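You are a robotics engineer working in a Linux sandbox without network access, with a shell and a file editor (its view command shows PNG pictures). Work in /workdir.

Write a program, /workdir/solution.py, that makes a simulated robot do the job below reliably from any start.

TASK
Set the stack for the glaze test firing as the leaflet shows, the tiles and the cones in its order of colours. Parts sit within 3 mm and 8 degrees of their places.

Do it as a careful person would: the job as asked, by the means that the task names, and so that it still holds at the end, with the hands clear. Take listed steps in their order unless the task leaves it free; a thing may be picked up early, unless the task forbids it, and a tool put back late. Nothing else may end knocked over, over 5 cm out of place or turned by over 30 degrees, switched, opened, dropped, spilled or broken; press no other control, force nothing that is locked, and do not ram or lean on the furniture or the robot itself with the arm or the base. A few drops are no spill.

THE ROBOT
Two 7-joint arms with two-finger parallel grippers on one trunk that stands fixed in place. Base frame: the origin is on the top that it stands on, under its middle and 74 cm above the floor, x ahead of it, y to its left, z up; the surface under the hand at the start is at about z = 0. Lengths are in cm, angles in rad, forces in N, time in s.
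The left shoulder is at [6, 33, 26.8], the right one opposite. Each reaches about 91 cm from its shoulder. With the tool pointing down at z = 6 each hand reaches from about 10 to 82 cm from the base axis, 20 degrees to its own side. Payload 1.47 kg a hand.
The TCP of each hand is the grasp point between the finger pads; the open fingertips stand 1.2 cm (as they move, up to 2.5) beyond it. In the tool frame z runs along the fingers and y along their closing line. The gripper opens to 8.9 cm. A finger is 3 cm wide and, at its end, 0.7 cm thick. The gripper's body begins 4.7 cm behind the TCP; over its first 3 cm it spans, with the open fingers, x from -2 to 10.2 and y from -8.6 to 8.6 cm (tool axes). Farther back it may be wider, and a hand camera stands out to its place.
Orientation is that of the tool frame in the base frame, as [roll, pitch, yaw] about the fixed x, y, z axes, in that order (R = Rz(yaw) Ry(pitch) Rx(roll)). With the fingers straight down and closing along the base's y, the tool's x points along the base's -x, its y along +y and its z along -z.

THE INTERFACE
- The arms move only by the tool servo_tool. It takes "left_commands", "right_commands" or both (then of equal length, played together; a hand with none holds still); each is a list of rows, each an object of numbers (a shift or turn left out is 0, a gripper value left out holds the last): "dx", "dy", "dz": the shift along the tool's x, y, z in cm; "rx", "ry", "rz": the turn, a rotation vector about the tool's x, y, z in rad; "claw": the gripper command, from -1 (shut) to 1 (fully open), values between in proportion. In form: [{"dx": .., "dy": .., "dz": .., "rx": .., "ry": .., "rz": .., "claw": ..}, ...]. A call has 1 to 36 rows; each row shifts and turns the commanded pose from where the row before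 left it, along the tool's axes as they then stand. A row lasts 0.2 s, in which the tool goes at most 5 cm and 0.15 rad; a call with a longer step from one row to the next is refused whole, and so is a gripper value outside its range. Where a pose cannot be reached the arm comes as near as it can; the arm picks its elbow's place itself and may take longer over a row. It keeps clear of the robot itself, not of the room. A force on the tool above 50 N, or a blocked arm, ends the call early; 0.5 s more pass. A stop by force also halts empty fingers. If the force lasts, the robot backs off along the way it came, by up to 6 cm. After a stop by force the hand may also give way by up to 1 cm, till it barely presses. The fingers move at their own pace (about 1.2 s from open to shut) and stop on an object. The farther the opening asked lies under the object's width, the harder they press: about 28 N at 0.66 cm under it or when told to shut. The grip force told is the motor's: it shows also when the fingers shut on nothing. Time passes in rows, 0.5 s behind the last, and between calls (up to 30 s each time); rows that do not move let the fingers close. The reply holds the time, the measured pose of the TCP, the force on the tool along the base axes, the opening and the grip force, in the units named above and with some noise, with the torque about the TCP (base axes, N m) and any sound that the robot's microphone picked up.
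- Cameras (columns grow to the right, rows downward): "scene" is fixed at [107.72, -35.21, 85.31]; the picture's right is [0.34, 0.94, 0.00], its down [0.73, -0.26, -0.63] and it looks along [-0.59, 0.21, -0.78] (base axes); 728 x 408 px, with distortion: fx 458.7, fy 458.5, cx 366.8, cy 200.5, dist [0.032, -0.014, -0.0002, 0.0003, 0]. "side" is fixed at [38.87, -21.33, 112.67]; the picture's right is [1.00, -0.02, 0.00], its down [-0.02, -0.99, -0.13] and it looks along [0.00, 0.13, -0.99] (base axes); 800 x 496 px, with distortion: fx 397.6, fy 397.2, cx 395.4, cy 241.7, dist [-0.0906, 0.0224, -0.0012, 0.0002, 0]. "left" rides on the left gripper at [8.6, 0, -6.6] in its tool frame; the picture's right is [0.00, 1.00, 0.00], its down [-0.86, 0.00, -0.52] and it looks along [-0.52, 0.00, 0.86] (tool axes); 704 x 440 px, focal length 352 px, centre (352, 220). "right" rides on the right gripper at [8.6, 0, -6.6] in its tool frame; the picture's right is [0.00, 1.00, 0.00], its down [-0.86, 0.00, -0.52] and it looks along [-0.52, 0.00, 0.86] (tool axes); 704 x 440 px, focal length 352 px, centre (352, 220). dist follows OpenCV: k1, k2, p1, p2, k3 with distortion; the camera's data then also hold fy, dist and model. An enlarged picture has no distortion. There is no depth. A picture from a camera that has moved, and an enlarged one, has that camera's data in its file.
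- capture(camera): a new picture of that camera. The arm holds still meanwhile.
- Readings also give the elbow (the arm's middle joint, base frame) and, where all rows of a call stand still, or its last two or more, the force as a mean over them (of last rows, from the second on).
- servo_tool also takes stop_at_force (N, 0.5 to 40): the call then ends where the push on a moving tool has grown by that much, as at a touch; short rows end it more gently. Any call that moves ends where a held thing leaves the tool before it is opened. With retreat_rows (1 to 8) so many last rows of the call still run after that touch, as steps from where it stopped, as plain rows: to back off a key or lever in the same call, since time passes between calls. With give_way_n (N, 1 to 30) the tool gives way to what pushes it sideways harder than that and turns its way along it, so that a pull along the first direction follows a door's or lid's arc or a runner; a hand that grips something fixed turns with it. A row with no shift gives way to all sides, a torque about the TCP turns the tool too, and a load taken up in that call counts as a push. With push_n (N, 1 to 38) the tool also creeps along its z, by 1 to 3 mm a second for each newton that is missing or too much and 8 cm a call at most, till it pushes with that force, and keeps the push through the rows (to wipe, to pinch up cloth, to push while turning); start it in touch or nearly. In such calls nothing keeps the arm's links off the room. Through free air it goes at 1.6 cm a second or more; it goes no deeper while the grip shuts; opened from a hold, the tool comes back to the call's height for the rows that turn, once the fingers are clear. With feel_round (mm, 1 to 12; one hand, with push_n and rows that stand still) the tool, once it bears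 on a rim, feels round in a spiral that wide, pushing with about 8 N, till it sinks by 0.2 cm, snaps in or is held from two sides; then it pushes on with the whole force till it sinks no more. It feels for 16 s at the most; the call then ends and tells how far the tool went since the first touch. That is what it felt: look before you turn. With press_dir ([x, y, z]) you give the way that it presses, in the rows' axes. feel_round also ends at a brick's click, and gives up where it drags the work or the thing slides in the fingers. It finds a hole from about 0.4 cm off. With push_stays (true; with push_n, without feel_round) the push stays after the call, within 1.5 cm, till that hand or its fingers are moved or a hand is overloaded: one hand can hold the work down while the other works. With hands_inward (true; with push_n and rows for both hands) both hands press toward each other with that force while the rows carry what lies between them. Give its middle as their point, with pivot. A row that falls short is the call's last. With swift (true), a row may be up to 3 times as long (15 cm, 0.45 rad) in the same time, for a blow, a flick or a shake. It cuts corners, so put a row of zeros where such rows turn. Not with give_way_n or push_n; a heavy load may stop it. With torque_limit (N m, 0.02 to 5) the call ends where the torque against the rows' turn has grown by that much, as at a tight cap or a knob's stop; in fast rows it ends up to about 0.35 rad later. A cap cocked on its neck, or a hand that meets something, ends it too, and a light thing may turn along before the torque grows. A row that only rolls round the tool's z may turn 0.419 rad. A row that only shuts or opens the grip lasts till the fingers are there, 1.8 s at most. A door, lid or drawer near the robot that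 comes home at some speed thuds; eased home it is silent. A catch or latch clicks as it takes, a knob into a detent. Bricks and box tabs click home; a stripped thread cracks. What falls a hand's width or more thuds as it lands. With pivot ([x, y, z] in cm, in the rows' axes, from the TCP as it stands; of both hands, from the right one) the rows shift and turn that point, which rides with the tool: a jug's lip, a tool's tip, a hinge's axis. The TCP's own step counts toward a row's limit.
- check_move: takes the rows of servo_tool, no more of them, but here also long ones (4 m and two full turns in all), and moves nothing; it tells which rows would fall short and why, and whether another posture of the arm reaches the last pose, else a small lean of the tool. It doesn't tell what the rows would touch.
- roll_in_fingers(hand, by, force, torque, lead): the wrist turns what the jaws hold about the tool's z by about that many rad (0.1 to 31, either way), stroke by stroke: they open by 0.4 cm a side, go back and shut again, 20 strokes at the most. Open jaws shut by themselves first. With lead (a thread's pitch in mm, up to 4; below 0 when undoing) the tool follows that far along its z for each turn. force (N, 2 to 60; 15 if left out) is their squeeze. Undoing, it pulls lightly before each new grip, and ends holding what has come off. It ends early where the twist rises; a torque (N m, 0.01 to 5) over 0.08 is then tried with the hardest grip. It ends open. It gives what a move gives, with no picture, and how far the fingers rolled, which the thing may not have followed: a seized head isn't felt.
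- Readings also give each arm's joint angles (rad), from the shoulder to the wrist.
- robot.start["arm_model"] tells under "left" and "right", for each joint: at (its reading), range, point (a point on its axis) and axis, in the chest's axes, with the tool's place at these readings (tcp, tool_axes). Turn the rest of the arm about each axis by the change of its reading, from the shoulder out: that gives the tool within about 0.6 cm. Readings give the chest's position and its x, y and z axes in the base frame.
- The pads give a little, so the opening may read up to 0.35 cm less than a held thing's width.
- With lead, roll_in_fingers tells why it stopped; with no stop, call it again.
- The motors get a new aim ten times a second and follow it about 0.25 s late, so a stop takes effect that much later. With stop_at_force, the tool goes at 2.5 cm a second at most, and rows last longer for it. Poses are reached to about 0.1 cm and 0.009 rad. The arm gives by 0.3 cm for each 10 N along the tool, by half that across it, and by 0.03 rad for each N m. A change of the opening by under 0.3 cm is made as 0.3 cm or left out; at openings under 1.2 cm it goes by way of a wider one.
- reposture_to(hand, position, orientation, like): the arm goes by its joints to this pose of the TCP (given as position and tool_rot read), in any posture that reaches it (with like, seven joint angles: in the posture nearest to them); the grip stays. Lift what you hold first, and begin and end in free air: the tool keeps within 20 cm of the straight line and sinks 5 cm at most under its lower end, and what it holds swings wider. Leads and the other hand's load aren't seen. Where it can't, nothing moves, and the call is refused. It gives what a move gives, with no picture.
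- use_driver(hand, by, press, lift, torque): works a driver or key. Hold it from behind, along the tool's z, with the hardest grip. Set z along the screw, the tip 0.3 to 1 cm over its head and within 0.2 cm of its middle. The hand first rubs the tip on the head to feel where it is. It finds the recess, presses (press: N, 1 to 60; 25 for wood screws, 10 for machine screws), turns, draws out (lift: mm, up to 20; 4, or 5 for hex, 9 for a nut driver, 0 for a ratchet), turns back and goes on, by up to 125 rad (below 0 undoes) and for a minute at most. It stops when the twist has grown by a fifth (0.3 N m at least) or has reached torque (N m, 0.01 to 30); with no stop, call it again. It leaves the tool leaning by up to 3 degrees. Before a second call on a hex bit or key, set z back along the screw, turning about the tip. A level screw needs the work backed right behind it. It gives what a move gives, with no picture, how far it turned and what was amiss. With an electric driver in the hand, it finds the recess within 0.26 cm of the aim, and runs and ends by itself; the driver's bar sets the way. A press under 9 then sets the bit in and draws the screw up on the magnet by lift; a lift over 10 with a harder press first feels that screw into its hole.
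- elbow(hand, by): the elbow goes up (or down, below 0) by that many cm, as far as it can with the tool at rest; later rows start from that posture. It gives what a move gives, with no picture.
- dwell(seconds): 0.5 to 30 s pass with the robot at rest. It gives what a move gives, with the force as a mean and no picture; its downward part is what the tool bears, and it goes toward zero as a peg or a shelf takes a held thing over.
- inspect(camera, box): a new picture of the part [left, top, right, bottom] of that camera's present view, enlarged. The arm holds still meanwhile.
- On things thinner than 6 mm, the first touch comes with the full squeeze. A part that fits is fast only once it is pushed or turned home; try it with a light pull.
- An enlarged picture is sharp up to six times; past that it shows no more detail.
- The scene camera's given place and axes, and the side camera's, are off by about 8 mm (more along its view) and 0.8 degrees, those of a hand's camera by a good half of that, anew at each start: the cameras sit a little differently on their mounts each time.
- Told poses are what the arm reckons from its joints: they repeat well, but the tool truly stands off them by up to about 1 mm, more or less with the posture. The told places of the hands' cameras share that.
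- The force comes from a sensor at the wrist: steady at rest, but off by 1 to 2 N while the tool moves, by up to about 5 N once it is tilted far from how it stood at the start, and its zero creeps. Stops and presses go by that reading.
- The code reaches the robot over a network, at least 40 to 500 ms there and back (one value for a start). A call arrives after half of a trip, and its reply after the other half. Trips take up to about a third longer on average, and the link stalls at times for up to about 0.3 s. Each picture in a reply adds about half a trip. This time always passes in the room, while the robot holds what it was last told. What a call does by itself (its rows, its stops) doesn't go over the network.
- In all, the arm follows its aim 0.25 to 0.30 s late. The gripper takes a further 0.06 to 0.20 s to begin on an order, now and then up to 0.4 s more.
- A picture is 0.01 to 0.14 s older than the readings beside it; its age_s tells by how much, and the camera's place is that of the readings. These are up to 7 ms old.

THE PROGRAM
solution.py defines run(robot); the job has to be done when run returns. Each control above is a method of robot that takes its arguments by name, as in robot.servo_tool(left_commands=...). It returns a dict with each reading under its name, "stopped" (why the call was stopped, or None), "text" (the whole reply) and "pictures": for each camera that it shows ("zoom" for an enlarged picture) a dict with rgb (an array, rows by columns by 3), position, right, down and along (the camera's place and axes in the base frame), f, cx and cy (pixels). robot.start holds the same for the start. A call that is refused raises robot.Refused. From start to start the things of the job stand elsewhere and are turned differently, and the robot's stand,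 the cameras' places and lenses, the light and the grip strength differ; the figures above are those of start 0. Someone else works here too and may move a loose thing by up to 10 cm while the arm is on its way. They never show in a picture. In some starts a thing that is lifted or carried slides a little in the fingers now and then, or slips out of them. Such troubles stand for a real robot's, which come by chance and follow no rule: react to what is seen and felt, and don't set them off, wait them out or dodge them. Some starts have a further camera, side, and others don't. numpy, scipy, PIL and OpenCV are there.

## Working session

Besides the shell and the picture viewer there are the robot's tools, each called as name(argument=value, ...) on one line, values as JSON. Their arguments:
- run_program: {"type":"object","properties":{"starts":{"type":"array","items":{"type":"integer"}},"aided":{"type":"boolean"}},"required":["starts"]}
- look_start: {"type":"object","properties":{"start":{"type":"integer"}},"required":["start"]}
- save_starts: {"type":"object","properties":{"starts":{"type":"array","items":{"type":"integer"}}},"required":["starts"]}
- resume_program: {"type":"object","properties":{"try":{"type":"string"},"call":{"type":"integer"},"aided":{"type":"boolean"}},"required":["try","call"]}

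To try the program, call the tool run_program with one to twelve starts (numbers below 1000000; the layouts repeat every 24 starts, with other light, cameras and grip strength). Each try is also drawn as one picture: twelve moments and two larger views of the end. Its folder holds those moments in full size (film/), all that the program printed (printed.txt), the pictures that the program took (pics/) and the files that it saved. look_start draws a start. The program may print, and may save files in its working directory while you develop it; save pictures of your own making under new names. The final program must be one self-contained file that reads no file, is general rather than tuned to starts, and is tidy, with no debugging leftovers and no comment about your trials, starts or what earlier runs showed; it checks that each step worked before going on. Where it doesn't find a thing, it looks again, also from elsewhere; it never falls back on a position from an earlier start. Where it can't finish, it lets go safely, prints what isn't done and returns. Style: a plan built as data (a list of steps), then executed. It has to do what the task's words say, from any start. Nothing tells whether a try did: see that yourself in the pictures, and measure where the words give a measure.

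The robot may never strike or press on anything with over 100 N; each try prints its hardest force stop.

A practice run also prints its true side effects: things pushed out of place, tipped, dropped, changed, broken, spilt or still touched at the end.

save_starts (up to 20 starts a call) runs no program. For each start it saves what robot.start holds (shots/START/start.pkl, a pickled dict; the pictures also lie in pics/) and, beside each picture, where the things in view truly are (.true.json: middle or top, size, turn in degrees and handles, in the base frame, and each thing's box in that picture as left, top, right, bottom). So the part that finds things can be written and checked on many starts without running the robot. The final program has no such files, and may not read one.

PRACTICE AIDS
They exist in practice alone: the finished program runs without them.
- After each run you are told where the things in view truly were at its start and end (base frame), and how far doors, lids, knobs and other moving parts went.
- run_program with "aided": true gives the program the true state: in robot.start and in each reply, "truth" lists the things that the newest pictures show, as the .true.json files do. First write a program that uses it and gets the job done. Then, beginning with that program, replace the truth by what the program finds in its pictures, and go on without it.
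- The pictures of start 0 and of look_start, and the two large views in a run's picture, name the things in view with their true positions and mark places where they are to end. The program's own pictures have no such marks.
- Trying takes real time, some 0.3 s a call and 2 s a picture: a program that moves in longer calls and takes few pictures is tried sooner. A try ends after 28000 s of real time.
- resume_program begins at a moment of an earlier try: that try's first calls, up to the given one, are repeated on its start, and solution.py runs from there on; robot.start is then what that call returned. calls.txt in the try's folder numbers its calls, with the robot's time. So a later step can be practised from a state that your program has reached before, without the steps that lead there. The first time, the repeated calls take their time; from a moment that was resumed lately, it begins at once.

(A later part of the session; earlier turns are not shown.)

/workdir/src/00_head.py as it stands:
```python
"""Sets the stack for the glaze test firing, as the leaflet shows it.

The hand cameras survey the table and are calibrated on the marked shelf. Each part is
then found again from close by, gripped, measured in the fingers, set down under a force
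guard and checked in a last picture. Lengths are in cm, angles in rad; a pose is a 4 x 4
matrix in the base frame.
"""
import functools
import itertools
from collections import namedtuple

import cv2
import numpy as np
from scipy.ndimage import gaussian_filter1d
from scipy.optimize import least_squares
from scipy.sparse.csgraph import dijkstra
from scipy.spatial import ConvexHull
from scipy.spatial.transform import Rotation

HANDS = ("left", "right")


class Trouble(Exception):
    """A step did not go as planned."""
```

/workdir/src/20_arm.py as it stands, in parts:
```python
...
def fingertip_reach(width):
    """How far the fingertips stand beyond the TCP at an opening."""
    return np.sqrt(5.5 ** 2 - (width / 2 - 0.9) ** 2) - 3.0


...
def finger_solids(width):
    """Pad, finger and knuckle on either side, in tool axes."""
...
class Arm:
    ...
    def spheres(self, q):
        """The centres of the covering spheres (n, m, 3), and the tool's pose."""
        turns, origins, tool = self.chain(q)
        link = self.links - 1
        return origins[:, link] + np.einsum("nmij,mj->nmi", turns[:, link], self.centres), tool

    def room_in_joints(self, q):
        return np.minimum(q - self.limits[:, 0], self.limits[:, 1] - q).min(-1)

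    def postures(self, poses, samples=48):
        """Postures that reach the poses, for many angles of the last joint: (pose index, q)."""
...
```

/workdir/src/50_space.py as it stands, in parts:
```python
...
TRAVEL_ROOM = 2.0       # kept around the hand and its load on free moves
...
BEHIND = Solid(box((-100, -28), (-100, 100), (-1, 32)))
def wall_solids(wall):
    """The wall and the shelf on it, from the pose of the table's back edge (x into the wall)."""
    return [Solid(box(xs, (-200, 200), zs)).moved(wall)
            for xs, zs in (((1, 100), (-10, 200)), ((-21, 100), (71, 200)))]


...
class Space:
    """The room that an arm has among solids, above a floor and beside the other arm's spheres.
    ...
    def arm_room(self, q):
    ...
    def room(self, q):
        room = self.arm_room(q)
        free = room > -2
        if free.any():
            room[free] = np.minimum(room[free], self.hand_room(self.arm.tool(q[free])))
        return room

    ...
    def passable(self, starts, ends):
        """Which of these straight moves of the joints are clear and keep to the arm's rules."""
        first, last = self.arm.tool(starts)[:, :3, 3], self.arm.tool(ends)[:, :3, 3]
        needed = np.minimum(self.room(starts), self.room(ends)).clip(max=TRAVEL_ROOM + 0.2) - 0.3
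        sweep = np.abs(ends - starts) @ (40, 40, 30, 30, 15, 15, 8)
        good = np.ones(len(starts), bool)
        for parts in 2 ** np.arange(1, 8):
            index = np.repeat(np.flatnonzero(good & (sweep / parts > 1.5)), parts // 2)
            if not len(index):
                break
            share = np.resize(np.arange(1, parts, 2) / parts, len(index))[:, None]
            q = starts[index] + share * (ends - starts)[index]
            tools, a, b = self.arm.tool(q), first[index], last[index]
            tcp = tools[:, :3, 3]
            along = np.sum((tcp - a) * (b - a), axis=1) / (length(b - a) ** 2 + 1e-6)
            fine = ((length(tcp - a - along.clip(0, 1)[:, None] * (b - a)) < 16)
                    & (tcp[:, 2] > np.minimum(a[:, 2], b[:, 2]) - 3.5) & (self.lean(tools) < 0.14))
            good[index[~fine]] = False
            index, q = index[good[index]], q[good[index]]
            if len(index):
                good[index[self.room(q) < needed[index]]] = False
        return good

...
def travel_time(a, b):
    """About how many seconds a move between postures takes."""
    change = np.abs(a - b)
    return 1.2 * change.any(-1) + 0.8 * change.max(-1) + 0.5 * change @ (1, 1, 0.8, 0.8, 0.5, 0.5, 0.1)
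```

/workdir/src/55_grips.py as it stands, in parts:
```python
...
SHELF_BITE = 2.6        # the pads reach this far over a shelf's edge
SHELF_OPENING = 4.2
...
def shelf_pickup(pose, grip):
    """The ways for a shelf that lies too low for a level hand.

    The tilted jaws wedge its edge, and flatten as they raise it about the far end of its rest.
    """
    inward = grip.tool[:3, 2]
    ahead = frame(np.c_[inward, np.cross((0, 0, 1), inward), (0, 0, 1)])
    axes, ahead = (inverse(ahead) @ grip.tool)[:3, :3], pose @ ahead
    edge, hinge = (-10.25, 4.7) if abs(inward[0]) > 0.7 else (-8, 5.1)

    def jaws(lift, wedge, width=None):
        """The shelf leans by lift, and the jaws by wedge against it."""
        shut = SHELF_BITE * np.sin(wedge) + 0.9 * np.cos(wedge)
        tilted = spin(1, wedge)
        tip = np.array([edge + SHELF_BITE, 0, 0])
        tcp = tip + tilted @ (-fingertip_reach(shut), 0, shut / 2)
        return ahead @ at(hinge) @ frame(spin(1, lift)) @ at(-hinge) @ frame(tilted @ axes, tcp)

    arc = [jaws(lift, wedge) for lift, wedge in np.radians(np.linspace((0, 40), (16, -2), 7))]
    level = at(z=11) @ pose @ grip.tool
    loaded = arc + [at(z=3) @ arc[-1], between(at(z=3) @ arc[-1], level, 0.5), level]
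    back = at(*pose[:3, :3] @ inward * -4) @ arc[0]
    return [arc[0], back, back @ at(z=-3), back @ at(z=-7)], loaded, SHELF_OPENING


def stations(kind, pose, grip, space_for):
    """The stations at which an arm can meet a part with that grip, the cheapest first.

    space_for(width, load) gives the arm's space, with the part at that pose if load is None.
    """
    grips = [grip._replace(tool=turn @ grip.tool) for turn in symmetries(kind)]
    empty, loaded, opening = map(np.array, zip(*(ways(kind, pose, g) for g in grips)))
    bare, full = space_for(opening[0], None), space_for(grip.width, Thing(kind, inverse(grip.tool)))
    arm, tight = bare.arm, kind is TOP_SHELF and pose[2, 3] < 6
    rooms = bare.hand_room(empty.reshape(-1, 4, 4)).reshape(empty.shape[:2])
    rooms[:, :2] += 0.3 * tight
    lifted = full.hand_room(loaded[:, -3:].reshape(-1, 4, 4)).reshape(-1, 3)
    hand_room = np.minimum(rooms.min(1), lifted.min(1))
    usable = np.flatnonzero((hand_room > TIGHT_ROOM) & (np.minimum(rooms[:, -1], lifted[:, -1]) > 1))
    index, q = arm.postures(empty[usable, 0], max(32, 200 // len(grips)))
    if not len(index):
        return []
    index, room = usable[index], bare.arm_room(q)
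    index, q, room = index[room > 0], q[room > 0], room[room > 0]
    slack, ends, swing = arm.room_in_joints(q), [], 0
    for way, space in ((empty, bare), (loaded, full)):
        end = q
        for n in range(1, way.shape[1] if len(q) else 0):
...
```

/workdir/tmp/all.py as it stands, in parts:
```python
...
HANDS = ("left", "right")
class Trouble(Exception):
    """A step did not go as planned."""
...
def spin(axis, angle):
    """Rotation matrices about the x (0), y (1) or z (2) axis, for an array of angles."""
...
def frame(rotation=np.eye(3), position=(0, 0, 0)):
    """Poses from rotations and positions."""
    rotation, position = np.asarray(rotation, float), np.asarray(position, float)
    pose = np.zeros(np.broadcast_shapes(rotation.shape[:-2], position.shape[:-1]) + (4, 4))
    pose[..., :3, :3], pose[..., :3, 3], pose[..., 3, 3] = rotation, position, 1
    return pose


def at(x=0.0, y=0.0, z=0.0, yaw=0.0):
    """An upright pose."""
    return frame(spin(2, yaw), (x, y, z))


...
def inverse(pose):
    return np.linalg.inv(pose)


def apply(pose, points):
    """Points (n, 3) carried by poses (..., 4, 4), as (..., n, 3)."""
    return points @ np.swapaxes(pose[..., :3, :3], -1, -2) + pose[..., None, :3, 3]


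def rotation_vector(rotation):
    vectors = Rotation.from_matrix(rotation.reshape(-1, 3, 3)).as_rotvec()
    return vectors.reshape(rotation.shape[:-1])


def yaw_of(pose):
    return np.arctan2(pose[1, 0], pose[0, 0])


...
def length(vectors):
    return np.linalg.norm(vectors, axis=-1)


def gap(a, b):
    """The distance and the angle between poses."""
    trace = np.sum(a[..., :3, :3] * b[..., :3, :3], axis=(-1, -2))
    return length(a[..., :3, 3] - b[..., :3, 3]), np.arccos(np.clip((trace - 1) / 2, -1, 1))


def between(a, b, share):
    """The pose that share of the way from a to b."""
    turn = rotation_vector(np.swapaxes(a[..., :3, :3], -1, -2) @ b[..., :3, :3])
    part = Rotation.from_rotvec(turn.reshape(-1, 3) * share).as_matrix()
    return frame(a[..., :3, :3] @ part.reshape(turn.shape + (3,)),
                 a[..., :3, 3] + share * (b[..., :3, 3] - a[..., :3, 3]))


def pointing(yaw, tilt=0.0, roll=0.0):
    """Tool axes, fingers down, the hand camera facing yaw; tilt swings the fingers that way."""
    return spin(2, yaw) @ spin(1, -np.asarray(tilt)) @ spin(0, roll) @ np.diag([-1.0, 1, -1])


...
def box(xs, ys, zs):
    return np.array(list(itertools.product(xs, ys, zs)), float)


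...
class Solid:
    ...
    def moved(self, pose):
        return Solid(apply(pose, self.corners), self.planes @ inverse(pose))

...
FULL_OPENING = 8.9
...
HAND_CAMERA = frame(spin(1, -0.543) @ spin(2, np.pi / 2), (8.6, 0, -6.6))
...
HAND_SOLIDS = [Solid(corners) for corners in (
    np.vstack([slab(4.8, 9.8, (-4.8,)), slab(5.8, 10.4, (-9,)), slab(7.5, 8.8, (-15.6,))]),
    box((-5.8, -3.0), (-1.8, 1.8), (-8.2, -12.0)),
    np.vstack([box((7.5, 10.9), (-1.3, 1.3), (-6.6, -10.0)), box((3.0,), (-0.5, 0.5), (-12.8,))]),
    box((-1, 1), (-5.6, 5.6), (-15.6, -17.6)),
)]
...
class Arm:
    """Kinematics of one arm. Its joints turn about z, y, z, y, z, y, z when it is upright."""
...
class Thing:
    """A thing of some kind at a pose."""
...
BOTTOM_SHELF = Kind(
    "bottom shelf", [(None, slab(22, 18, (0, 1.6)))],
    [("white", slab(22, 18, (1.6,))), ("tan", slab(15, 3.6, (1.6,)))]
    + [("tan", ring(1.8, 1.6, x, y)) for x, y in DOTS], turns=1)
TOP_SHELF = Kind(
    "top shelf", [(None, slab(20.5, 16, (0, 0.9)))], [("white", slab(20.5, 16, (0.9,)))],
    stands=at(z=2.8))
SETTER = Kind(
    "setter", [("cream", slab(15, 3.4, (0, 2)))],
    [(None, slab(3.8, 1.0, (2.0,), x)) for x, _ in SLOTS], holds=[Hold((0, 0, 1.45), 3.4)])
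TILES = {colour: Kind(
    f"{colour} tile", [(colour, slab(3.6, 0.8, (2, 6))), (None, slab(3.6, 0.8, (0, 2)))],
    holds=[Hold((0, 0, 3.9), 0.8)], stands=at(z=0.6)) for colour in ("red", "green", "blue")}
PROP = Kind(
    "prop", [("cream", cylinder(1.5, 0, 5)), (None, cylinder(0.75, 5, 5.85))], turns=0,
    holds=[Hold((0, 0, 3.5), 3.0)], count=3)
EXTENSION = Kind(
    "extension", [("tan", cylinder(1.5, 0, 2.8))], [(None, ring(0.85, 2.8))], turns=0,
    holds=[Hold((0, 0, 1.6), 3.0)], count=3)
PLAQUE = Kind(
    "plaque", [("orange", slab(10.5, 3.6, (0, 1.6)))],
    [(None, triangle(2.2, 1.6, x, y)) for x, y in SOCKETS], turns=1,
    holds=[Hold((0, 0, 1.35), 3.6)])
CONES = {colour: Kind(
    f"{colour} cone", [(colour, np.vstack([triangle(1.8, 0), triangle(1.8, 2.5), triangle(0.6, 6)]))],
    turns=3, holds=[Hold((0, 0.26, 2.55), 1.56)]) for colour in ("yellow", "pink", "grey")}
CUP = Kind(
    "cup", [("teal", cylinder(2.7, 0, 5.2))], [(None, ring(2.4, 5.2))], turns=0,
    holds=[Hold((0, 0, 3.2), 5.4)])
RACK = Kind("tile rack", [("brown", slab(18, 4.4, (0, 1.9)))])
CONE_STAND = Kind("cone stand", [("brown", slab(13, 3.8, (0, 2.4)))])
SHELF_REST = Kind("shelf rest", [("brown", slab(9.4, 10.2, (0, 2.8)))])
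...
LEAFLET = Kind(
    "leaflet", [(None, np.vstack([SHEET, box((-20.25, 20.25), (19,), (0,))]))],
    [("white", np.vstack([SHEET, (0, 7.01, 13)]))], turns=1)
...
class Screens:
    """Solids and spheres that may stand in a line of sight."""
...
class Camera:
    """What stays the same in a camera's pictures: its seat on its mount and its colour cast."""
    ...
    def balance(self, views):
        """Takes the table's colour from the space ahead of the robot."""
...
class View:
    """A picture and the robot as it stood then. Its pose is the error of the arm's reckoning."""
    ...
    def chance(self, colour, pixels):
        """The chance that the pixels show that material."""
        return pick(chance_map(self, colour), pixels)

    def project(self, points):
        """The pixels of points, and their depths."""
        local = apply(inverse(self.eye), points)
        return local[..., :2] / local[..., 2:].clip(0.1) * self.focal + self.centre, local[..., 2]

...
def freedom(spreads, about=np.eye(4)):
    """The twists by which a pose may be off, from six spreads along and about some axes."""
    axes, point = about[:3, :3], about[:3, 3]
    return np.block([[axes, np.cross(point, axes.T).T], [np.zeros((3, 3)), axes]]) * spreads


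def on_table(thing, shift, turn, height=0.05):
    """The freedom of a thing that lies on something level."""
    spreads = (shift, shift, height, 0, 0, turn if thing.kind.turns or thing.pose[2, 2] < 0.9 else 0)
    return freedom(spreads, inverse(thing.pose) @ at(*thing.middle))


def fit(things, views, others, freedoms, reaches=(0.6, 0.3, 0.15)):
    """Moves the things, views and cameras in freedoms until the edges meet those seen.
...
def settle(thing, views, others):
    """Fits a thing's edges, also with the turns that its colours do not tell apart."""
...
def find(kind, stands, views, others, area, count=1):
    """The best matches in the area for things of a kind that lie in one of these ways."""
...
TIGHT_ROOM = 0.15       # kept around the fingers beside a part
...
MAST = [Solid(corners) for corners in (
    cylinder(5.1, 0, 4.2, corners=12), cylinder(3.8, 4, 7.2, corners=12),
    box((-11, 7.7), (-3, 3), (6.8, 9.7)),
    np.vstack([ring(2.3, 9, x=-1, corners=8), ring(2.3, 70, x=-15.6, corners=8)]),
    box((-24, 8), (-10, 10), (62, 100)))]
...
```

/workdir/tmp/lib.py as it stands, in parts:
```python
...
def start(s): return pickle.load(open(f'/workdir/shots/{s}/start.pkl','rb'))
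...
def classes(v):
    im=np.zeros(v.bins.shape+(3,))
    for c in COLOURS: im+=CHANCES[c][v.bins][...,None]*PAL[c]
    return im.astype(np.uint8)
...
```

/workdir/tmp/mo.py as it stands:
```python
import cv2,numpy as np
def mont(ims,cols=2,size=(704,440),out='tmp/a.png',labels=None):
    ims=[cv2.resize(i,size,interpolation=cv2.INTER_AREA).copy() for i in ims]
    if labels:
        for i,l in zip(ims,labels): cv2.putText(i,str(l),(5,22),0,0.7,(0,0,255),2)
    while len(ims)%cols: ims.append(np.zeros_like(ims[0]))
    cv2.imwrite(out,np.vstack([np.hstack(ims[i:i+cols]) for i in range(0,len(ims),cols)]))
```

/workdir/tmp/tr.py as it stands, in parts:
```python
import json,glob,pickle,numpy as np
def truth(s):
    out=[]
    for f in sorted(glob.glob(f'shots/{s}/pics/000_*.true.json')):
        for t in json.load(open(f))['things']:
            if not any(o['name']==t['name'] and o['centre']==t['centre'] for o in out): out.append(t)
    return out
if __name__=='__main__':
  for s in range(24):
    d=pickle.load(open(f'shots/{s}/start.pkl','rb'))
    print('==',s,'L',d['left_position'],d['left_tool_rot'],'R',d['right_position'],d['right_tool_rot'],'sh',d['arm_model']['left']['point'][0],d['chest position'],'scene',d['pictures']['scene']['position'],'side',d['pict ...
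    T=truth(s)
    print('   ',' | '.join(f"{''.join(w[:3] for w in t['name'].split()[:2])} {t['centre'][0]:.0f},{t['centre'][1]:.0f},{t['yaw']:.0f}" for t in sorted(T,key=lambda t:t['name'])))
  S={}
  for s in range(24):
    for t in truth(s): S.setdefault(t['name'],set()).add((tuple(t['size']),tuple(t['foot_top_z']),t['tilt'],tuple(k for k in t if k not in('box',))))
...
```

```bash
cd /workdir && python - <<'E'
s=open('src/55_grips.py').read()
s=s.replace('''    def jaws(lift, wedge, width=None):
        """The shelf leans by lift, and the jaws by wedge against it."""
        shut = SHELF_BITE * np.sin(wedge) + 0.9 * np.cos(wedge)
        tilted = spin(1, wedge)
        tip = np.array([edge + SHELF_BITE, 0, 0])
        tcp = tip + tilted @ (-fingertip_reach(shut), 0, shut / 2)
''','''    def jaws(lift, wedge):
        """The shelf leans by lift, and the jaws by wedge against it."""
        width = (0.9 + SHELF_BITE * max(0, np.sin(wedge))) / np.cos(wedge)
        tilted = spin(1, wedge)
        tcp = (edge, 0, 0) + tilted @ (SHELF_BITE - fingertip_reach(width), 0, width / 2)
''')
s=s.replace('''    back = at(*pose[:3, :3] @ inward * -4) @ arc[0]
    return [arc[0], back, back @ at(z=-3), back @ at(z=-7)], loaded, SHELF_OPENING
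''','''    return [arc[0] @ at(z=-z) for z in (0, 3, 6.5, 10)], loaded, SHELF_OPENING
''')
s=s.replace('''    space_for(width, load) gives the arm's space, with the part at that pose if load is None.
''','''    space_for(width, load, also) gives the arm's space without the part, plus the things in also.
''')
s=s.replace('''    bare, full = space_for(opening[0], None), space_for(grip.width, Thing(kind, inverse(grip.tool)))
    arm, tight = bare.arm, kind is TOP_SHELF and pose[2, 3] < 6
    rooms = bare.hand_room(empty.reshape(-1, 4, 4)).reshape(empty.shape[:2])
    rooms[:, :2] += 0.3 * tight
    lifted = full.hand_room(loaded[:, -3:].reshape(-1, 4, 4)).reshape(-1, 3)
    hand_room = np.minimum(rooms.min(1), lifted.min(1))
    usable = np.flatnonzero((hand_room > TIGHT_ROOM) & (np.minimum(rooms[:, -1], lifted[:, -1]) > 1))
''','''    bare = space_for(opening[0], None, [Thing(kind, pose)])
    full = space_for(grip.width, Thing(kind, inverse(grip.tool)), [])
    arm = bare.arm
    rooms = [space.hand_room(way.reshape(-1, 4, 4)).reshape(way.shape[:2]) for space, way in (
        (bare, empty), (full, loaded[:, -3:]), (space_for(grip.width, None, []), loaded[:, :-3]))]
    hand_room = np.hstack(rooms).min(1)
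    usable = np.flatnonzero((hand_room > TIGHT_ROOM) & (rooms[0][:, -1] > 1) & (rooms[1][:, -1] > 1))
''')
open('src/55_grips.py','w').write(s)
E
cat > src/60_rig.py <<'E'
# ----------------------------------------------------------------------- driving the arms

class Rig:
    """The arms and cameras, with their latest readings and what each hand holds."""

    def __init__(self, robot):
        self.robot, self.readings = robot, dict(robot.start)
        self.arms = {hand: Arm(robot.start, hand) for hand in HANDS}
        self.cameras = {name: Camera() for name in robot.start["pictures"]}
        self.loads = dict.fromkeys(HANDS)

    def call(self, control, **arguments):
        try:
            reply = getattr(self.robot, control)(**arguments)
        except self.robot.Refused as refusal:
            raise Trouble(f"the robot refused: {refusal}") from refusal
        self.readings.update(reply)
        return reply

    def tool(self, hand):
        return frame(Rotation.from_euler("xyz", self.readings[f"{hand}_tool_rot"]).as_matrix(),
                     self.readings[f"{hand}_position"])

    def posture(self, hand):
        return self.readings[f"{hand}_joint angles"] * self.arms[hand].sign

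    def width(self, hand):
        return float(np.clip(self.readings[f"{hand}_width"], 0, FULL_OPENING))

    def screens(self, hand=None, posture=None):
        """The robot as it stands, or with one arm in another posture."""
        solids, centres, radii = list(MAST), [], []
        for name, arm in self.arms.items():
            q = posture if name == hand else self.posture(name)
            tool = arm.tool(q) if name == hand else self.tool(name)
            gripper = finger_solids(round(self.width(name), 1)) + HAND_SOLIDS[:2]
            solids += arm.column + [solid.moved(tool) for solid in gripper]
            centres.append(arm.spheres(q[None])[0][0, arm.links < 7])
            radii.append(arm.radii[arm.links < 7])
        return Screens(solids, np.vstack(centres), np.concatenate(radii))

    def view(self, name, picture=None):
        picture = picture or self.call("capture", camera=name)["pictures"][name]
        return View(picture, self.cameras[name], self.screens())

    def jaws(self, hand, width):
        """Opens or shuts the jaws to a width; with 0 they grip."""
        self.call("servo_tool", **{f"{hand}_commands": [{"claw": 2 * width / FULL_OPENING - 1}]})

    def glide(self, hand, poses, pace, guard=None):
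        """Moves the tool through the poses, pace cm a row. Returns why it stopped, or None."""
        rows, here = [], self.tool(hand)
        for pose in poses:
            distance, angle = gap(here, pose)
            count = max(1, int(np.ceil(max(distance / pace, angle / min(0.12, 0.06 * pace)))))
            path = [between(here, pose, n / count) for n in range(count + 1)]
            for a, b in itertools.pairwise(path):
                step = inverse(a) @ b
                values = (*step[:3, 3], *rotation_vector(step[:3, :3]))
                rows.append(dict(zip(("dx", "dy", "dz", "rx", "ry", "rz"), map(float, values))))
            here = pose
        options = {"stop_at_force": guard} if guard else {}
        for n in range(0, len(rows), 36):
            stopped = self.call("servo_tool", **{f"{hand}_commands": rows[n:n + 36]}, **options)["stopped"]
            if stopped:
                return stopped
        return None

    def swing(self, hand, posture):
        """Moves the arm by its joints. Returns why it stopped, or None."""
        arm = self.arms[hand]
        tool = arm.tool(posture)
        return self.call("reposture_to", hand=hand, position=tool[:3, 3].tolist(),
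                         orientation=Rotation.from_matrix(tool[:3, :3]).as_euler("xyz").tolist(),
                         like=(posture * arm.sign).tolist())["stopped"]


E
cat > src/65_table.py <<'E'
# ------------------------------------------------------------------- the table and the wall

def measure_table(views):
    """The pose of the table's back edge (x into the wall) and points on its top, or None."""
    area = box(np.arange(-40, 140), np.arange(-110, 110), (0,)).reshape(180, 220, 3)
    votes = {colour: np.zeros(area.shape[:2]) for colour in ("table", "cream", "brown")}
    seen = np.full(area.shape[:2], 0.3)
    for view in views:
        sees = view.sees(area.reshape(-1, 3)).reshape(area.shape[:2])
        pixels = view.project(area)[0]
        seen += sees
        for colour, vote in votes.items():
            vote += sees * view.chance(colour, pixels)
    table, wall, floor = (cv2.GaussianBlur(vote / seen, (0, 0), 2) for vote in votes.values())
    fall = -np.stack(np.gradient(table), -1)

    def straight_edge(beyond, angle):
        """The length and distance of the best edge that faces that way."""
        normal = np.array([np.cos(angle), np.sin(angle)])
        border = (table * beyond > 0.05) & (length(fall) > 0.03)
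        weights = (fall[border] @ normal).clip(0) ** 5 / length(fall[border]) ** 4
        counts = np.histogram(area[border][:, :2] @ normal, 800, (-200, 200), weights=weights)[0]
        counts = gaussian_filter1d(counts, 2) * 10
        return counts.max(), counts.argmax() / 2 - 199.75

    angles = np.radians(np.arange(-180, 180, 1.0))
    backs, fronts = (np.array([straight_edge(beyond, angle + turn) for angle in angles])
                     for beyond, turn in ((wall, 0), (floor, np.pi)))
    best = (backs[:, 0] * (fronts[:, 0] + 30) * (backs[:, 1] > 35)).argmax()
    if backs[best, 0] < 10:
        return None
    edge = at(yaw=angles[best]) @ at(backs[best, 1])
    local = apply(inverse(edge), area)[..., :2]
    green = (table > 0.8) & (local[..., 0] < 0)
    low, high = np.percentile(local[green], (0.2, 99.8), axis=0)
    print(np.degrees(angles[best]).round(), backs[best].round(1), fronts[best].round(1), low.round(), high.round())
    return edge, area[((local > low - 2) & (local < high + 2)).all(-1)]


E
cat > tmp/t8.py <<'E'
from lib import *
class R: pass
ims=[]
for s in range(24):
    r=R();r.start=start(s);rig=Rig(r)
    vs=[rig.view(n,p) for n,p in r.start['pictures'].items()]
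    for v in vs: v.camera.balance([v])
    print(s,[n for n,c in rig.cameras.items() if c.table is None],end=' ');t=time.time()
    measure_table([v for v in vs if v.camera.table is not None and v.camera is not rig.cameras['side']])
    print('      ',end='');measure_table([v for v in vs if v.camera.table is not None])
print(time.time()-t)
E
python tmp/t8.py
```

```text
0 [] 90.0 [18.  44.8] [57.7 37.8] [ -80. -103.] [ -7. -31.]
      91.0 [25.4 45.2] [66.7 38.8] [ -81. -106.] [-5. 23.]
1 [] 0.0 [35.2 77.8] [14.1  8.8] [-50. -68.] [-4. 54.]
      0.0 [37.5 78.2] [69.1  8.8] [-82. -68.] [-4. 66.]
2 [] 1.0 [34.  76.8] [15.3  9.2] [-38. -45.] [-7. 67.]
      0.0 [34.  76.8] [27.4  8.8] [-81. -49.] [-7. 68.]
3 [] -1.0 [24.8 76.2] [32.3  9.2] [-42. -61.] [-3. 55.]
      -1.0 [25.3 76.2] [52.5  9.2] [-72. -61.] [-3. 55.]
4 [] 1.0 [28.4 76.2] [  9.9 -46.8] [-38. -86.] [-4. 33.]
      1.0 [36.3 76.2] [43.6  8.8] [-71. -87.] [-4. 40.]
5 [] 1.0 [24.2 79.2] [12.4  5.8] [-51. -64.] [-14.  50.]
      0.0 [19.3 71.8] [60.7 12.2] [-76. -63.] [-3. 67.]
6 [] 0.0 [12.2 77.8] [9.8 7.2] [-49. -52.] [-10.  62.]
      0.0 [30.5 76.8] [30.1  9.8] [-80. -66.] [-5. 61.]
7 [] 0.0 [27.5 77.2] [9.8 8.2] [-47. -48.] [-3. 69.]
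      -1.0 [30.1 77.2] [21.6  7.8] [-76. -46.] [-3. 70.]
8 [] 90.0 [34.8 45.8] [51.3 37.8] [ -80. -101.] [-16. -31.]
      90.0 [39.7 46.2] [74.3 37.2] [ -80. -127.] [-4.  4.]
9 [] 90.0 [34.4 48.2] [62.7 37.8] [ -83. -106.] [-19. -27.]
      90.0 [41.6 47.2] [75.8 38.2] [ -82. -108.] [-3.  5.]
10 [] 91.0 [25.2 46.2] [49.9 38.8] [ -82. -105.] [-12. -27.]
      90.0 [33.7 47.2] [60.8 38.2] [ -82. -115.] [-6. 15.]
11 ['side'] 0.0 [22.4 78.2] [  5.9 -27.2] [-51. -38.] [-4. 78.]
      0.0 [22.4 78.2] [  5.9 -27.2] [-51. -38.] [-4. 78.]
12 [] 0.0 [19.7 76.8] [26.3  7.8] [-43. -65.] [-4. 59.]
      0.0 [21.5 77.2] [27.3  7.8] [-65. -65.] [-4. 60.]
13 [] 91.0 [16.8 45.8] [47.2 39.2] [-82. -99.] [ -4. -27.]
      91.0 [30.6 45.8] [59.3 38.8] [ -82. -103.] [-3. 20.]
14 [] 90.0 [43.  51.8] [49.9 36.8] [ -86. -102.] [-18. -26.]
      90.0 [32.2 51.2] [67.3 37.2] [ -86. -126.] [-7.  0.]
15 [] 0.0 [33.6 77.8] [  8.3 -48.2] [-43. -19.] [-4. 55.]
      0.0 [37.8 77.8] [15.8  7.2] [-78. -65.] [-4. 55.]
16 [] 89.0 [19.5 47.2] [53.7 37.2] [-81. -95.] [-22. -36.]
      90.0 [17.1 46.8] [58.2 37.8] [ -82. -108.] [-4.  7.]
17 [] 0.0 [35.2 75.8] [21.7  8.8] [-48. -69.] [-4. 48.]
      0.0 [37.7 76.2] [31.1  8.2] [-80. -69.] [-4. 48.]
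18 [] 90.0 [20.6 46.8] [57.3 37.8] [ -82. -100.] [-21. -31.]
      90.0 [26.7 46.8] [72.4 37.8] [ -82. -115.] [-4. 14.]
19 [] 91.0 [13.3 44.2] [42.5 40.2] [ -80. -101.] [ -8. -36.]
      90.0 [27.5 45.8] [68.  38.2] [ -82. -110.] [ -5. -12.]
20 [] 0.0 [20.4 77.2] [5.2 9.2] [-49.  -9.] [-5. 61.]
      0.0 [37.3 77.8] [28.8  8.8] [-66. -62.] [-4. 69.]
21 []       22 [] 0.0 [20.7 76.8] [2.5 8.2] [-51. -55.] [-4. 60.]
      0.0 [36.  76.2] [66.8  9.8] [-81. -55.] [-3. 77.]
23 [] 45.0 [21.2 56.8] [ 6.3 -6.2] [-31. -96.] [ -4. -43.]
      45.0 [34.1 56.8] [42.6 28.2] [ -80. -106.] [-3. 18.]
2.8688416481018066
```

```bash
cd /workdir && sed -i 's/green = (table > 0.8)/green = (table > 0.6)/' src/65_table.py && cat > tmp/t9.py <<'E'
from lib import *
class R: pass
ims=[]
for s in (21,5,11):
    r=R();r.start=start(s);rig=Rig(r)
    vs=[rig.view(n,p) for n,p in r.start['pictures'].items()]
    for v in vs: v.camera.balance([v])
    for v in vs:
        ims.append(classes(v)//2+v.rgb[...,::-1]//2 if v.camera.table is not None else v.rgb[...,::-1])
mont(ims,4,(495,300))
E
python tmp/t9.py
```

```text
(no output)
```

View /workdir/tmp/a.png

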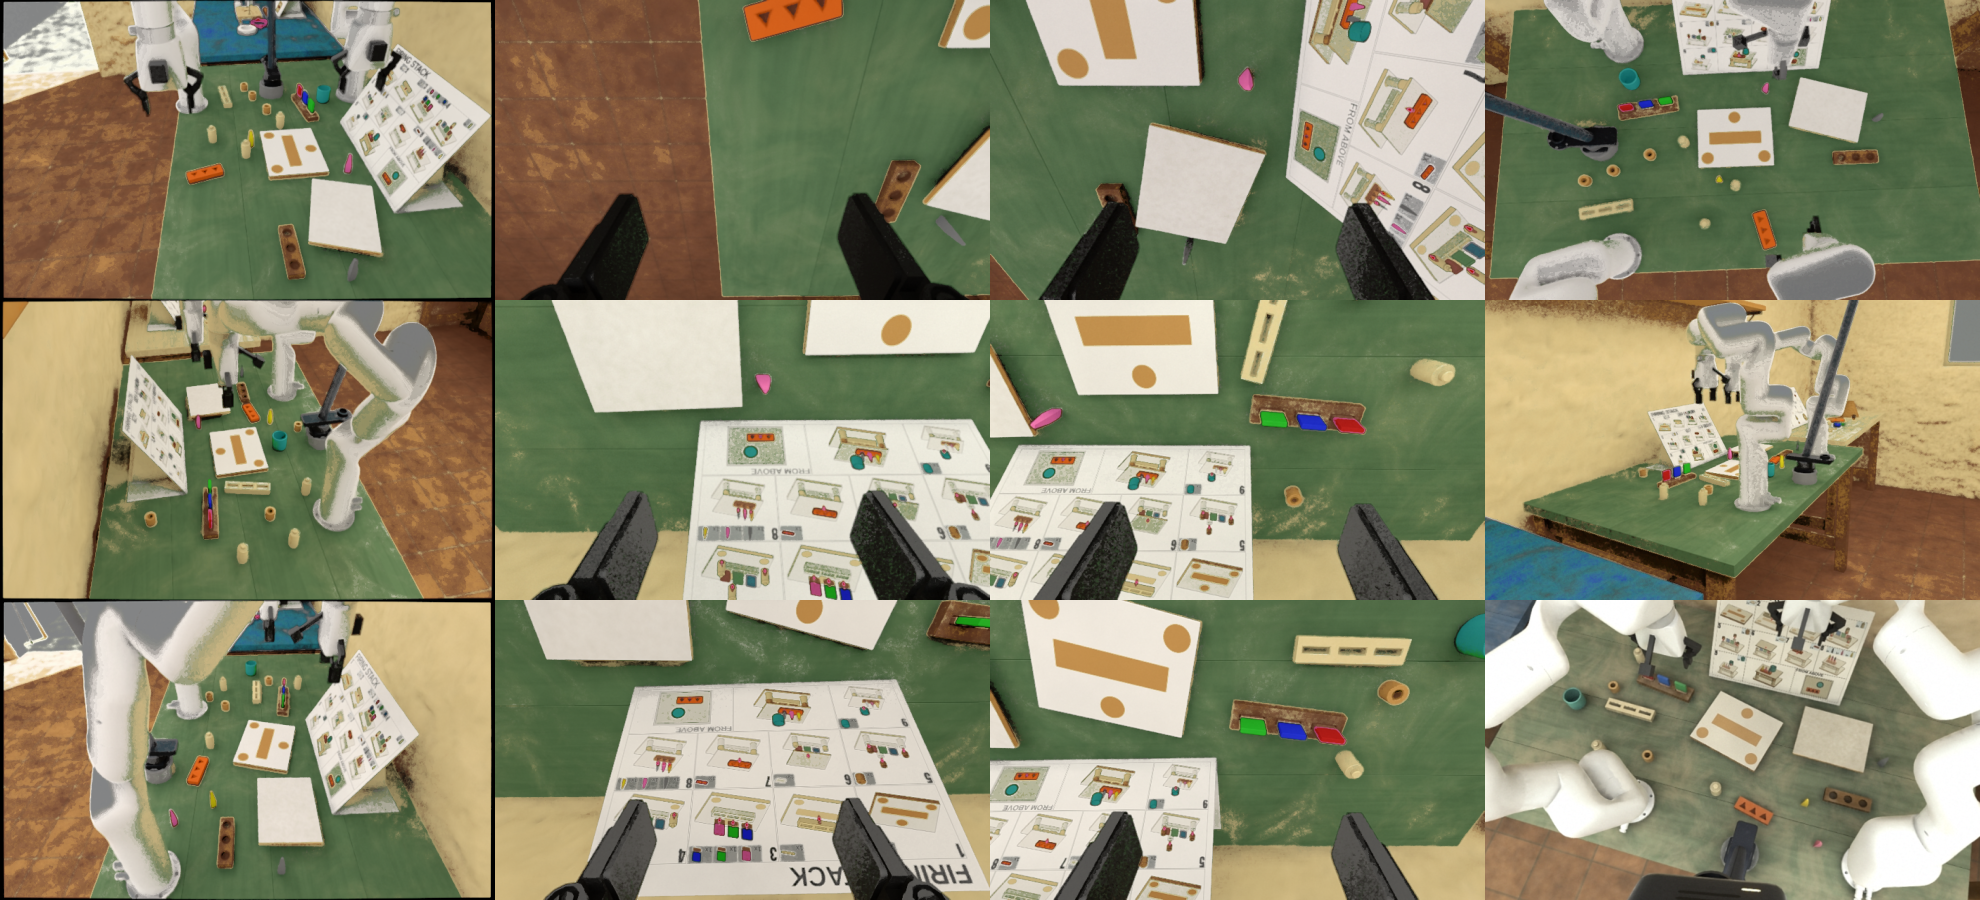

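```bash
cd /workdir && df -h . | tail -1 && cat > src/65_table.py <<'E'
# ------------------------------------------------------------------- the table and the wall

class Table:
    """The table top, as a rectangle in the axes of its back edge (x points into the wall)."""

    def __init__(self, edge, low, high):
        self.edge, self.low, self.high = edge, low, high

    def area(self, step, centre=(0, 0, 0), reach=np.inf):
        """A grid of points on the top, up to that reach from a centre."""
        middle = apply(inverse(self.edge), np.array([centre], float))[0, :2].clip(self.low, self.high)
        xs, ys = (np.arange(a, b, step) for a, b in
                  zip(np.maximum(self.low, middle - reach), np.minimum(self.high, middle + reach)))
        x, y = np.meshgrid(xs, ys, indexing="ij")
        return apply(self.edge, np.stack([x, y, 0 * x], -1))


def measure_table(views):
    """Finds the table by its borders with the wall and the floor. None if they do not show."""
    area = box(np.arange(-40, 140), np.arange(-110, 110), (0,)).reshape(180, 220, 3)
    votes = {colour: np.zeros(area.shape[:2]) for colour in ("table", "cream", "brown")}
    seen = np.full(area.shape[:2], 0.2)
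    for view in views:
        sees = view.sees(area.reshape(-1, 3)).reshape(area.shape[:2])
        sees &= length(area - view.eye[:3, 3]) < 2.4 * view.eye[2, 3]
        pixels = view.project(area)[0]
        seen += sees
        for colour, vote in votes.items():
            vote += sees * view.chance(colour, pixels)
    top, wall, floor = (cv2.GaussianBlur(vote / seen, (0, 0), 2) for vote in votes.values())
    fall = -np.stack(np.gradient(top), -1)
    angles = np.radians(np.arange(-180, 180, 1.0))

    def borders(beyond, turn):
        """For each angle, the length and distance of the best border that faces that way."""
        border = (top * beyond > 0.05) & (length(fall) > 0.03)
        points, slopes = area[border][:, :2], fall[border]
        for angle in angles + turn:
            normal = np.array([np.cos(angle), np.sin(angle)])
            weights = (slopes @ normal).clip(0) ** 5 / length(slopes) ** 4
            counts = np.histogram(points @ normal, 800, (-200, 200), weights=weights)[0]
            counts = gaussian_filter1d(counts.astype(float), 2) * 10
            yield counts.max(), counts.argmax() / 2 - 199.75

    backs, fronts = np.array(list(borders(wall, 0))), np.array(list(borders(floor, np.pi)))
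    best = (backs[:, 0] * (fronts[:, 0] + 30) * (backs[:, 1] > 35)).argmax()
    note("table", np.degrees(angles[best]).round(), backs[best].round(1), fronts[best].round(1))  #D
    if backs[best, 0] < 10:
        return None
    edge = at(yaw=angles[best]) @ at(backs[best, 1])
    local = apply(inverse(edge), np.vstack([area[top > 0.6], [(0, -33, 0), (0, 33, 0)]]))[:, :2]
    return Table(edge, local.min(0) - 2, np.array([-2, local[:, 1].max() + 2]))


E
python - <<'E'
s=open('/workdir/src/50_space.py').read()
s=s.replace('''        needed = np.minimum(self.room(starts), self.room(ends)).clip(max=TRAVEL_ROOM + 0.2) - 0.3
''','''        rooms = np.c_[self.room(starts), self.room(ends)] - 0.3
''')
s=s.replace('''            index, q = index[good[index]], q[good[index]]
            if len(index):
                good[index[self.room(q) < needed[index]]] = False
''','''            needed = (rooms[index] + 0.05 * sweep[index, None] * np.c_[share, 1 - share]).min(1)
            index, q, needed = (a[good[index]] for a in (index, q, needed))
            if len(index):
                good[index[self.room(q) < needed.clip(max=TRAVEL_ROOM)]] = False
''')
open('/workdir/src/50_space.py','w').write(s)
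s=open('/workdir/src/60_rig.py').read()
s=s.replace('''{name: Camera() for name in robot.start["pictures"]}''','''{name: Camera() for name in ("scene", *HANDS)}''')
open('/workdir/src/60_rig.py','w').write(s)
s=open('/workdir/src/00_head.py').read()
s=s.replace('import functools','import copy\nimport functools')
open('/workdir/src/00_head.py','w').write(s)
E
cat > src/70_bench.py <<'E'
# ------------------------------------------------------------------- what is on the table

LEAFLET_HEIGHT, PART_HEIGHT = 27.0, 7.0
LOOSE_KINDS = [TOP_SHELF, SETTER, PLAQUE, CUP, *TILES.values(), PROP, EXTENSION, *CONES.values()]
MOUNT_SPREAD = (0.45, 0.45, 0.45, 0.008, 0.008, 0.008)
ARM_SPREAD = (0.07, 0.07, 0.07, 0.002, 0.002, 0.002)


class Bench:
    """What is known of the table and its things, and the arms' moves among them."""

    def __init__(self, rig):
        self.rig, self.table, self.things = rig, None, []
        self.floor = LEAFLET_HEIGHT         # the hands stay above all that is not found yet
        self.rests = {}
        self.random = np.random.default_rng(0)
        self.first_views = {name: rig.view(name, rig.robot.start["pictures"][name])
                            for name in rig.cameras}

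    def of_kind(self, kind):
        return [thing for thing in self.things if thing.kind is kind]

    def others(self, *things):
        return [thing for thing in self.things if thing not in things]

    def space(self, hand, width, load, things, other_rests=False):
        """An arm's space among these things, with the other arm as it stands or at its rest."""
        name = HANDS[hand == "left"]
        other = self.rig.arms[name]
        q = self.rests[name] if other_rests else self.rig.posture(name)
        solids = [*MAST, BEHIND, *other.column, *(s for thing in things for s in thing.solids)]
        solids += wall_solids(self.table.edge) if self.table else []
        spheres = other.spheres(q[None])[0][0], other.radii + 1.5
        return Space(self.rig.arms[hand], solids, spheres, width, load, self.floor)

    def space_now(self, hand):
        return self.space(hand, self.rig.width(hand), self.rig.loads[hand], self.things)

    def travel(self, hand, goal):
        """Takes an arm to a posture by clear moves."""
        direct = True
        for _ in range(5):
            space = self.space_now(hand)
            route = space.route(self.rig.posture(hand), goal, self.random, direct)
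            if route is None:
                raise Trouble(f"no clear way for the {hand} arm")
            for n, posture in enumerate(route):
                if n and not space.passable(self.rig.posture(hand)[None], posture[None])[0]:
                    break
                try:
                    stopped = self.rig.swing(hand, posture)
                except Trouble:
                    direct = False
                    break
                if stopped:
                    raise Trouble(f"the {hand} arm was stopped: {stopped}")
            else:
                return
        raise Trouble(f"the {hand} arm does not get there")

    def viewpoints(self, hand, points, needs, distances, yaw):
        """Postures for a look at the points, with how much of their needs each would meet."""
        arm, space, draw = self.rig.arms[hand], self.space_now(hand), self.random.uniform
        count = 70
        yaws = draw(-np.pi, np.pi, count) if yaw is None else yaw + draw(-0.4, 0.4, count)
        eyes = frame(pointing(yaws, draw(-0.6, 0.3, count), draw(-0.3, 0.3, count))) @ HAND_CAMERA
        aims = points[self.random.choice(len(points), count, p=needs / needs.sum())]
        middle = np.average(points, 0, needs)
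        aims = middle + (aims - middle) * draw(0, 1, (count, 1)) * (np.ptp(points) > 0)
        eyes[:, :3, 3] = aims - draw(*distances, (count, 1)) * (eyes[:, :3, :3] @ (0, -0.15, 1))
        tools = eyes @ inverse(HAND_CAMERA)
        tools = tools[space.hand_room(tools) > TRAVEL_ROOM + 0.5]
        index, q = arm.postures(tools, 16)
        good = arm.room_in_joints(q) > 0.25
        index, q = index[good], q[good]
        good = space.arm_room(q) > 3 if len(q) else []
        index, q = index[good], q[good]
        times = travel_time(q, self.rig.posture(hand))
        things = Screens([solid for thing in self.things for solid in thing.solids])
        for n in np.unique(index):
            best = np.where(index == n, times, np.inf).argmin()
            view = copy.copy(self.first_views[hand])
            view.told, view.screens = tools[n] @ HAND_CAMERA, self.rig.screens(hand, q[best])
            met = shown(view, points, things) @ needs
            yield met / (1 + 0.04 * times[best]), hand, q[best]

    def look_over(self, points, needs, distances, hands=HANDS, yaw=None):
        """Goes to where a hand camera shows the points best; returns its view, or None."""
        options = [option for hand in hands if not self.rig.loads[hand]
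                   for option in self.viewpoints(hand, points, needs, distances, yaw)]
        for met, hand, posture in sorted(options, key=lambda option: -option[0])[:3]:
            if met > 0:
                try:
                    self.travel(hand, posture)
                    return self.rig.view(hand)
                except Trouble as trouble:
                    print(f"Choosing another viewpoint: {trouble}.")
        return None

    def look_at(self, things, distances, hands=HANDS, yaw=None):
        points = np.vstack([apply(thing.pose, thing.kind.corners) + (0, 0, 0.3) for thing in things])
        points = points[::len(points) // 200 + 1]
        return self.look_over(points, np.ones(len(points)), distances, hands, yaw)

    def find_table(self):
        """Finds the wall in the first pictures; if need be the wrists turn to look around."""
        for view in self.first_views.values():
            view.camera.balance([view])
        views = [view for view in self.first_views.values() if view.camera.table is not None]
        for hand in HANDS * 3:
            self.table = measure_table(views)
            if self.table:
                return views
            turned = self.rig.posture(hand)
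            turned[6] -= 1.5 * np.sign(self.rig.robot.start[f"{hand}_joint angles"][6]
                                       * self.rig.arms[hand].sign[6])
            if not self.rig.swing(hand, turned) and self.rig.cameras[hand].table is not None:
                views.append(self.rig.view(hand))
        raise Trouble("the table's back edge is not seen")

    def cover(self, views, times, distances, most):
        """Adds views until the table's reachable part has been seen that many times."""
        points = self.table.area(3).reshape(-1, 3) + (0, 0, 2)
        reach = np.min([length(points - arm.shoulder) for arm in self.rig.arms.values()], 0)
        weights = (reach < 98) / (1 + (length(points - (35, 0, 0)) / 60) ** 6)
        things = Screens([solid for thing in self.of_kind(LEAFLET) for solid in thing.solids])
        for _ in range(most):
            count = sum((shown(view, points, things) for view in views), np.zeros(len(points)))
            needs = weights * (count < times) * 0.4 ** count
            note("cover", len(views), round(needs.sum() / weights.sum(), 3))  #D
            if needs.sum() < 0.04 * weights.sum():
                break
            view = self.look_over(points, needs, distances)
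            views += [view] if view else []

    def add(self, kind, views):
        """Finds as many things of a kind as are still missing. Returns whether all are there."""
        missing = kind.count - len(self.of_kind(kind))
        if missing:
            area = self.table.area(0.5 if kind.radius < 10 else 1.5)
            found = find(kind, [kind.stands], views, self.things, area, missing)
            note("add", kind.name, [(*t.pose[:2, 3].round(2), round(np.degrees(yaw_of(t.pose)), 1), round(t.score, 2)) for t in found])  #D
            self.things += found
        return len(self.of_kind(kind)) == kind.count

    def add_all(self, kinds, views):
        """Finds the things, with further views from elsewhere for as long as some are missing."""
        for _ in range(4):
            missing = [kind.name for kind in kinds if not self.add(kind, views)]
            if not missing:
                return
            closer = []
            self.cover(closer, 1, (30, 45), 6)
            views += closer
        raise Trouble(f"not found: {', '.join(missing)}")

    def calibrate(self, views):
        """Learns how each hand camera sits on its mount, from all round the marked shelf."""
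        shelf, close = self.of_kind(BOTTOM_SHELF)[0], []
        for hand in HANDS:
            self.rest(HANDS[hand == "left"])
            for yaw in np.arange(4) * np.pi / 2:
                view = self.look_at([shelf], (22, 32), [hand], yaw)
                close += [view] if view else []
        views += close
        freedoms = {self.rig.cameras[hand]: freedom(MOUNT_SPREAD) for hand in HANDS}
        freedoms[shelf] = on_table(shelf, 3, 0.3, 0)
        fit([shelf], views, self.things, freedoms, (1.5, 1.2, 0.8, 0.5))
        freedoms.update({view: freedom(ARM_SPREAD) for view in views})
        support = fit([shelf], views, self.things, freedoms, (0.4, 0.3, 0.15, 0.15))[shelf]
        note("calibrated", len(close), support, [(c.pose[:3, 3].round(2), rotation_vector(c.pose[:3, :3]).round(4)) for c in self.rig.cameras.values()], shelf.pose[:2, 3], np.degrees(yaw_of(shelf.pose)))  #D
        if support.share < 0.4:
            raise Trouble("the marked shelf is not seen clearly")

    def choose_rests(self):
        """Finds for each arm a posture that keeps it out of the other's way."""
        stack = self.of_kind(BOTTOM_SHELF)[0].middle
        for hand, arm in self.rig.arms.items():
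            draw, count = self.random.uniform, 150
            places = arm.shoulder + np.c_[draw(-35, 35, (count, 2)), draw(5, 25, count)]
            q = arm.postures(frame(pointing(draw(-np.pi, np.pi, count), draw(0, 0.8, count)), places), 12)[1]
            q = q[arm.room_in_joints(q) > 0.3]
            space = self.space_now(hand)
            space.spheres = np.array([(0, 0, -100.0)]), np.zeros(1)
            q = q[(space.arm_room(q) > 4) & (space.room(q) > TRAVEL_ROOM + 0.5)]
            centres = arm.spheres(q)[0]
            merit = (length((centres - stack)[..., :2]).min(1).clip(max=38)
                     + (centres[..., 1] * np.sign(arm.shoulder[1])).min(1).clip(max=25)
                     - 2 * travel_time(q, self.rig.posture(hand)))
            self.rests[hand] = q[merit.argmax()] if len(q) else self.rig.posture(hand)

    def rest(self, hand):
        if np.abs(self.rig.posture(hand) - self.rests[hand]).max() > 0.3:
            self.travel(hand, self.rests[hand])

    def survey(self):
        """Finds the wall, the leaflet and all parts, and calibrates the hand cameras."""
        views = self.find_table()
        scene = [view for view in views if view is self.first_views["scene"]]
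        views = [view for view in views if view not in scene]
        self.cover(views, 2, (42, 60), 8)
        for hand in HANDS:
            self.rig.cameras[hand].balance([v for v in views if v.camera is self.rig.cameras[hand]])
        self.table = measure_table(views + scene) or self.table
        self.add_all([LEAFLET, BOTTOM_SHELF], views)
        self.floor = PART_HEIGHT
        self.choose_rests()
        self.calibrate(views)
        settle(self.of_kind(LEAFLET)[0], views, self.things)
        self.add_all(LOOSE_KINDS, views)
        for kind in (RACK, CONE_STAND):
            self.add(kind, views)
        self.things.append(Thing(SHELF_REST, self.of_kind(TOP_SHELF)[0].pose @ inverse(TOP_SHELF.stands)))
        self.floor = 0.0


def shown(view, points, things):
    """Which points a view shows from near and steeply enough."""
    eye = view.eye[:3, 3]
    far = length(points - eye)
    return view.sees(points, things) & (far < 75) & (eye[2] - points[:, 2] > 0.55 * far)


E
cat > src/99_run.py <<'E'
def run(robot):
    bench = Bench(Rig(robot))
    bench.survey()
E
cat > dev.py <<'E'


import pickle as _pickle, time as _time, traceback as _tb
_log = open("log.txt", "w", buffering=1)
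_now = {"n": 0, "t": 0}
np.set_printoptions(precision=3, suppress=True, linewidth=200, legacy="1.25")
def note(*a): print(f"[{_now['n']} t{_now['t']:.0f} c{_time.process_time():.0f}]", *a, file=_log)
_print = print
def print(*a, **k):
    _print(*a, **k)
    if not k: note("PRINT", *a)
_run = run
def run(robot):
    rec = open("rec.pkl", "wb")
    def strip(r): return {k: ({n: {a: b for a, b in p.items() if a != "rgb"} for n, p in v.items()} if k == "pictures" else v) for k, v in r.items()}
    _pickle.dump(("start", {}, strip(robot.start)), rec)
    class Spy:
        Refused = robot.Refused; start = robot.start
        def __getattr__(self, name):
            def f(**k):
                try: r = getattr(robot, name)(**k)
                except robot.Refused as e:
                    _pickle.dump((name, k, str(e)), rec); rec.flush(); note("REFUSED", name, e); raise
                _now["n"] += 1; _now["t"] = r.get("t", _now["t"]); _now["truth"] = r.get("truth", _now.get("truth"))
                _pickle.dump((name, k, strip(r)), rec); rec.flush()
                if r.get("stopped"): note("STOPPED", name, r["stopped"])
                return r
            return f
    t = _time.time()
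    try: _run(Spy())
    except Exception:
        note(_tb.format_exc()); _print(_tb.format_exc()[-400:])
    _print(f"sim {_now['t']:.0f} real {_time.time() - t:.0f} cpu {_time.process_time():.0f} calls {_now['n']}")
E
cat > build.py <<'E'
import glob,sys
s=''.join(open(f).read() for f in sorted(glob.glob('/workdir/src/*.py')))
if 'final' in sys.argv: s=''.join(l for l in s.splitlines(True) if not l.rstrip().endswith('#D'))
else: s+=open('/workdir/dev.py').read()
open('/workdir/solution.py','w').write(s); compile(s,'solution.py','exec'); print(len(s.splitlines()),'lines')
E
sed -i 's/^np.set_printoptions.*/np.set_printoptions(precision=3,suppress=True,linewidth=170,legacy="1.25")\ndef note(*a): print(*a)/' tmp/lib.py
python build.py
```

```text
/dev/vda        252G  1.8G   80G   3% /
1493 lines
```

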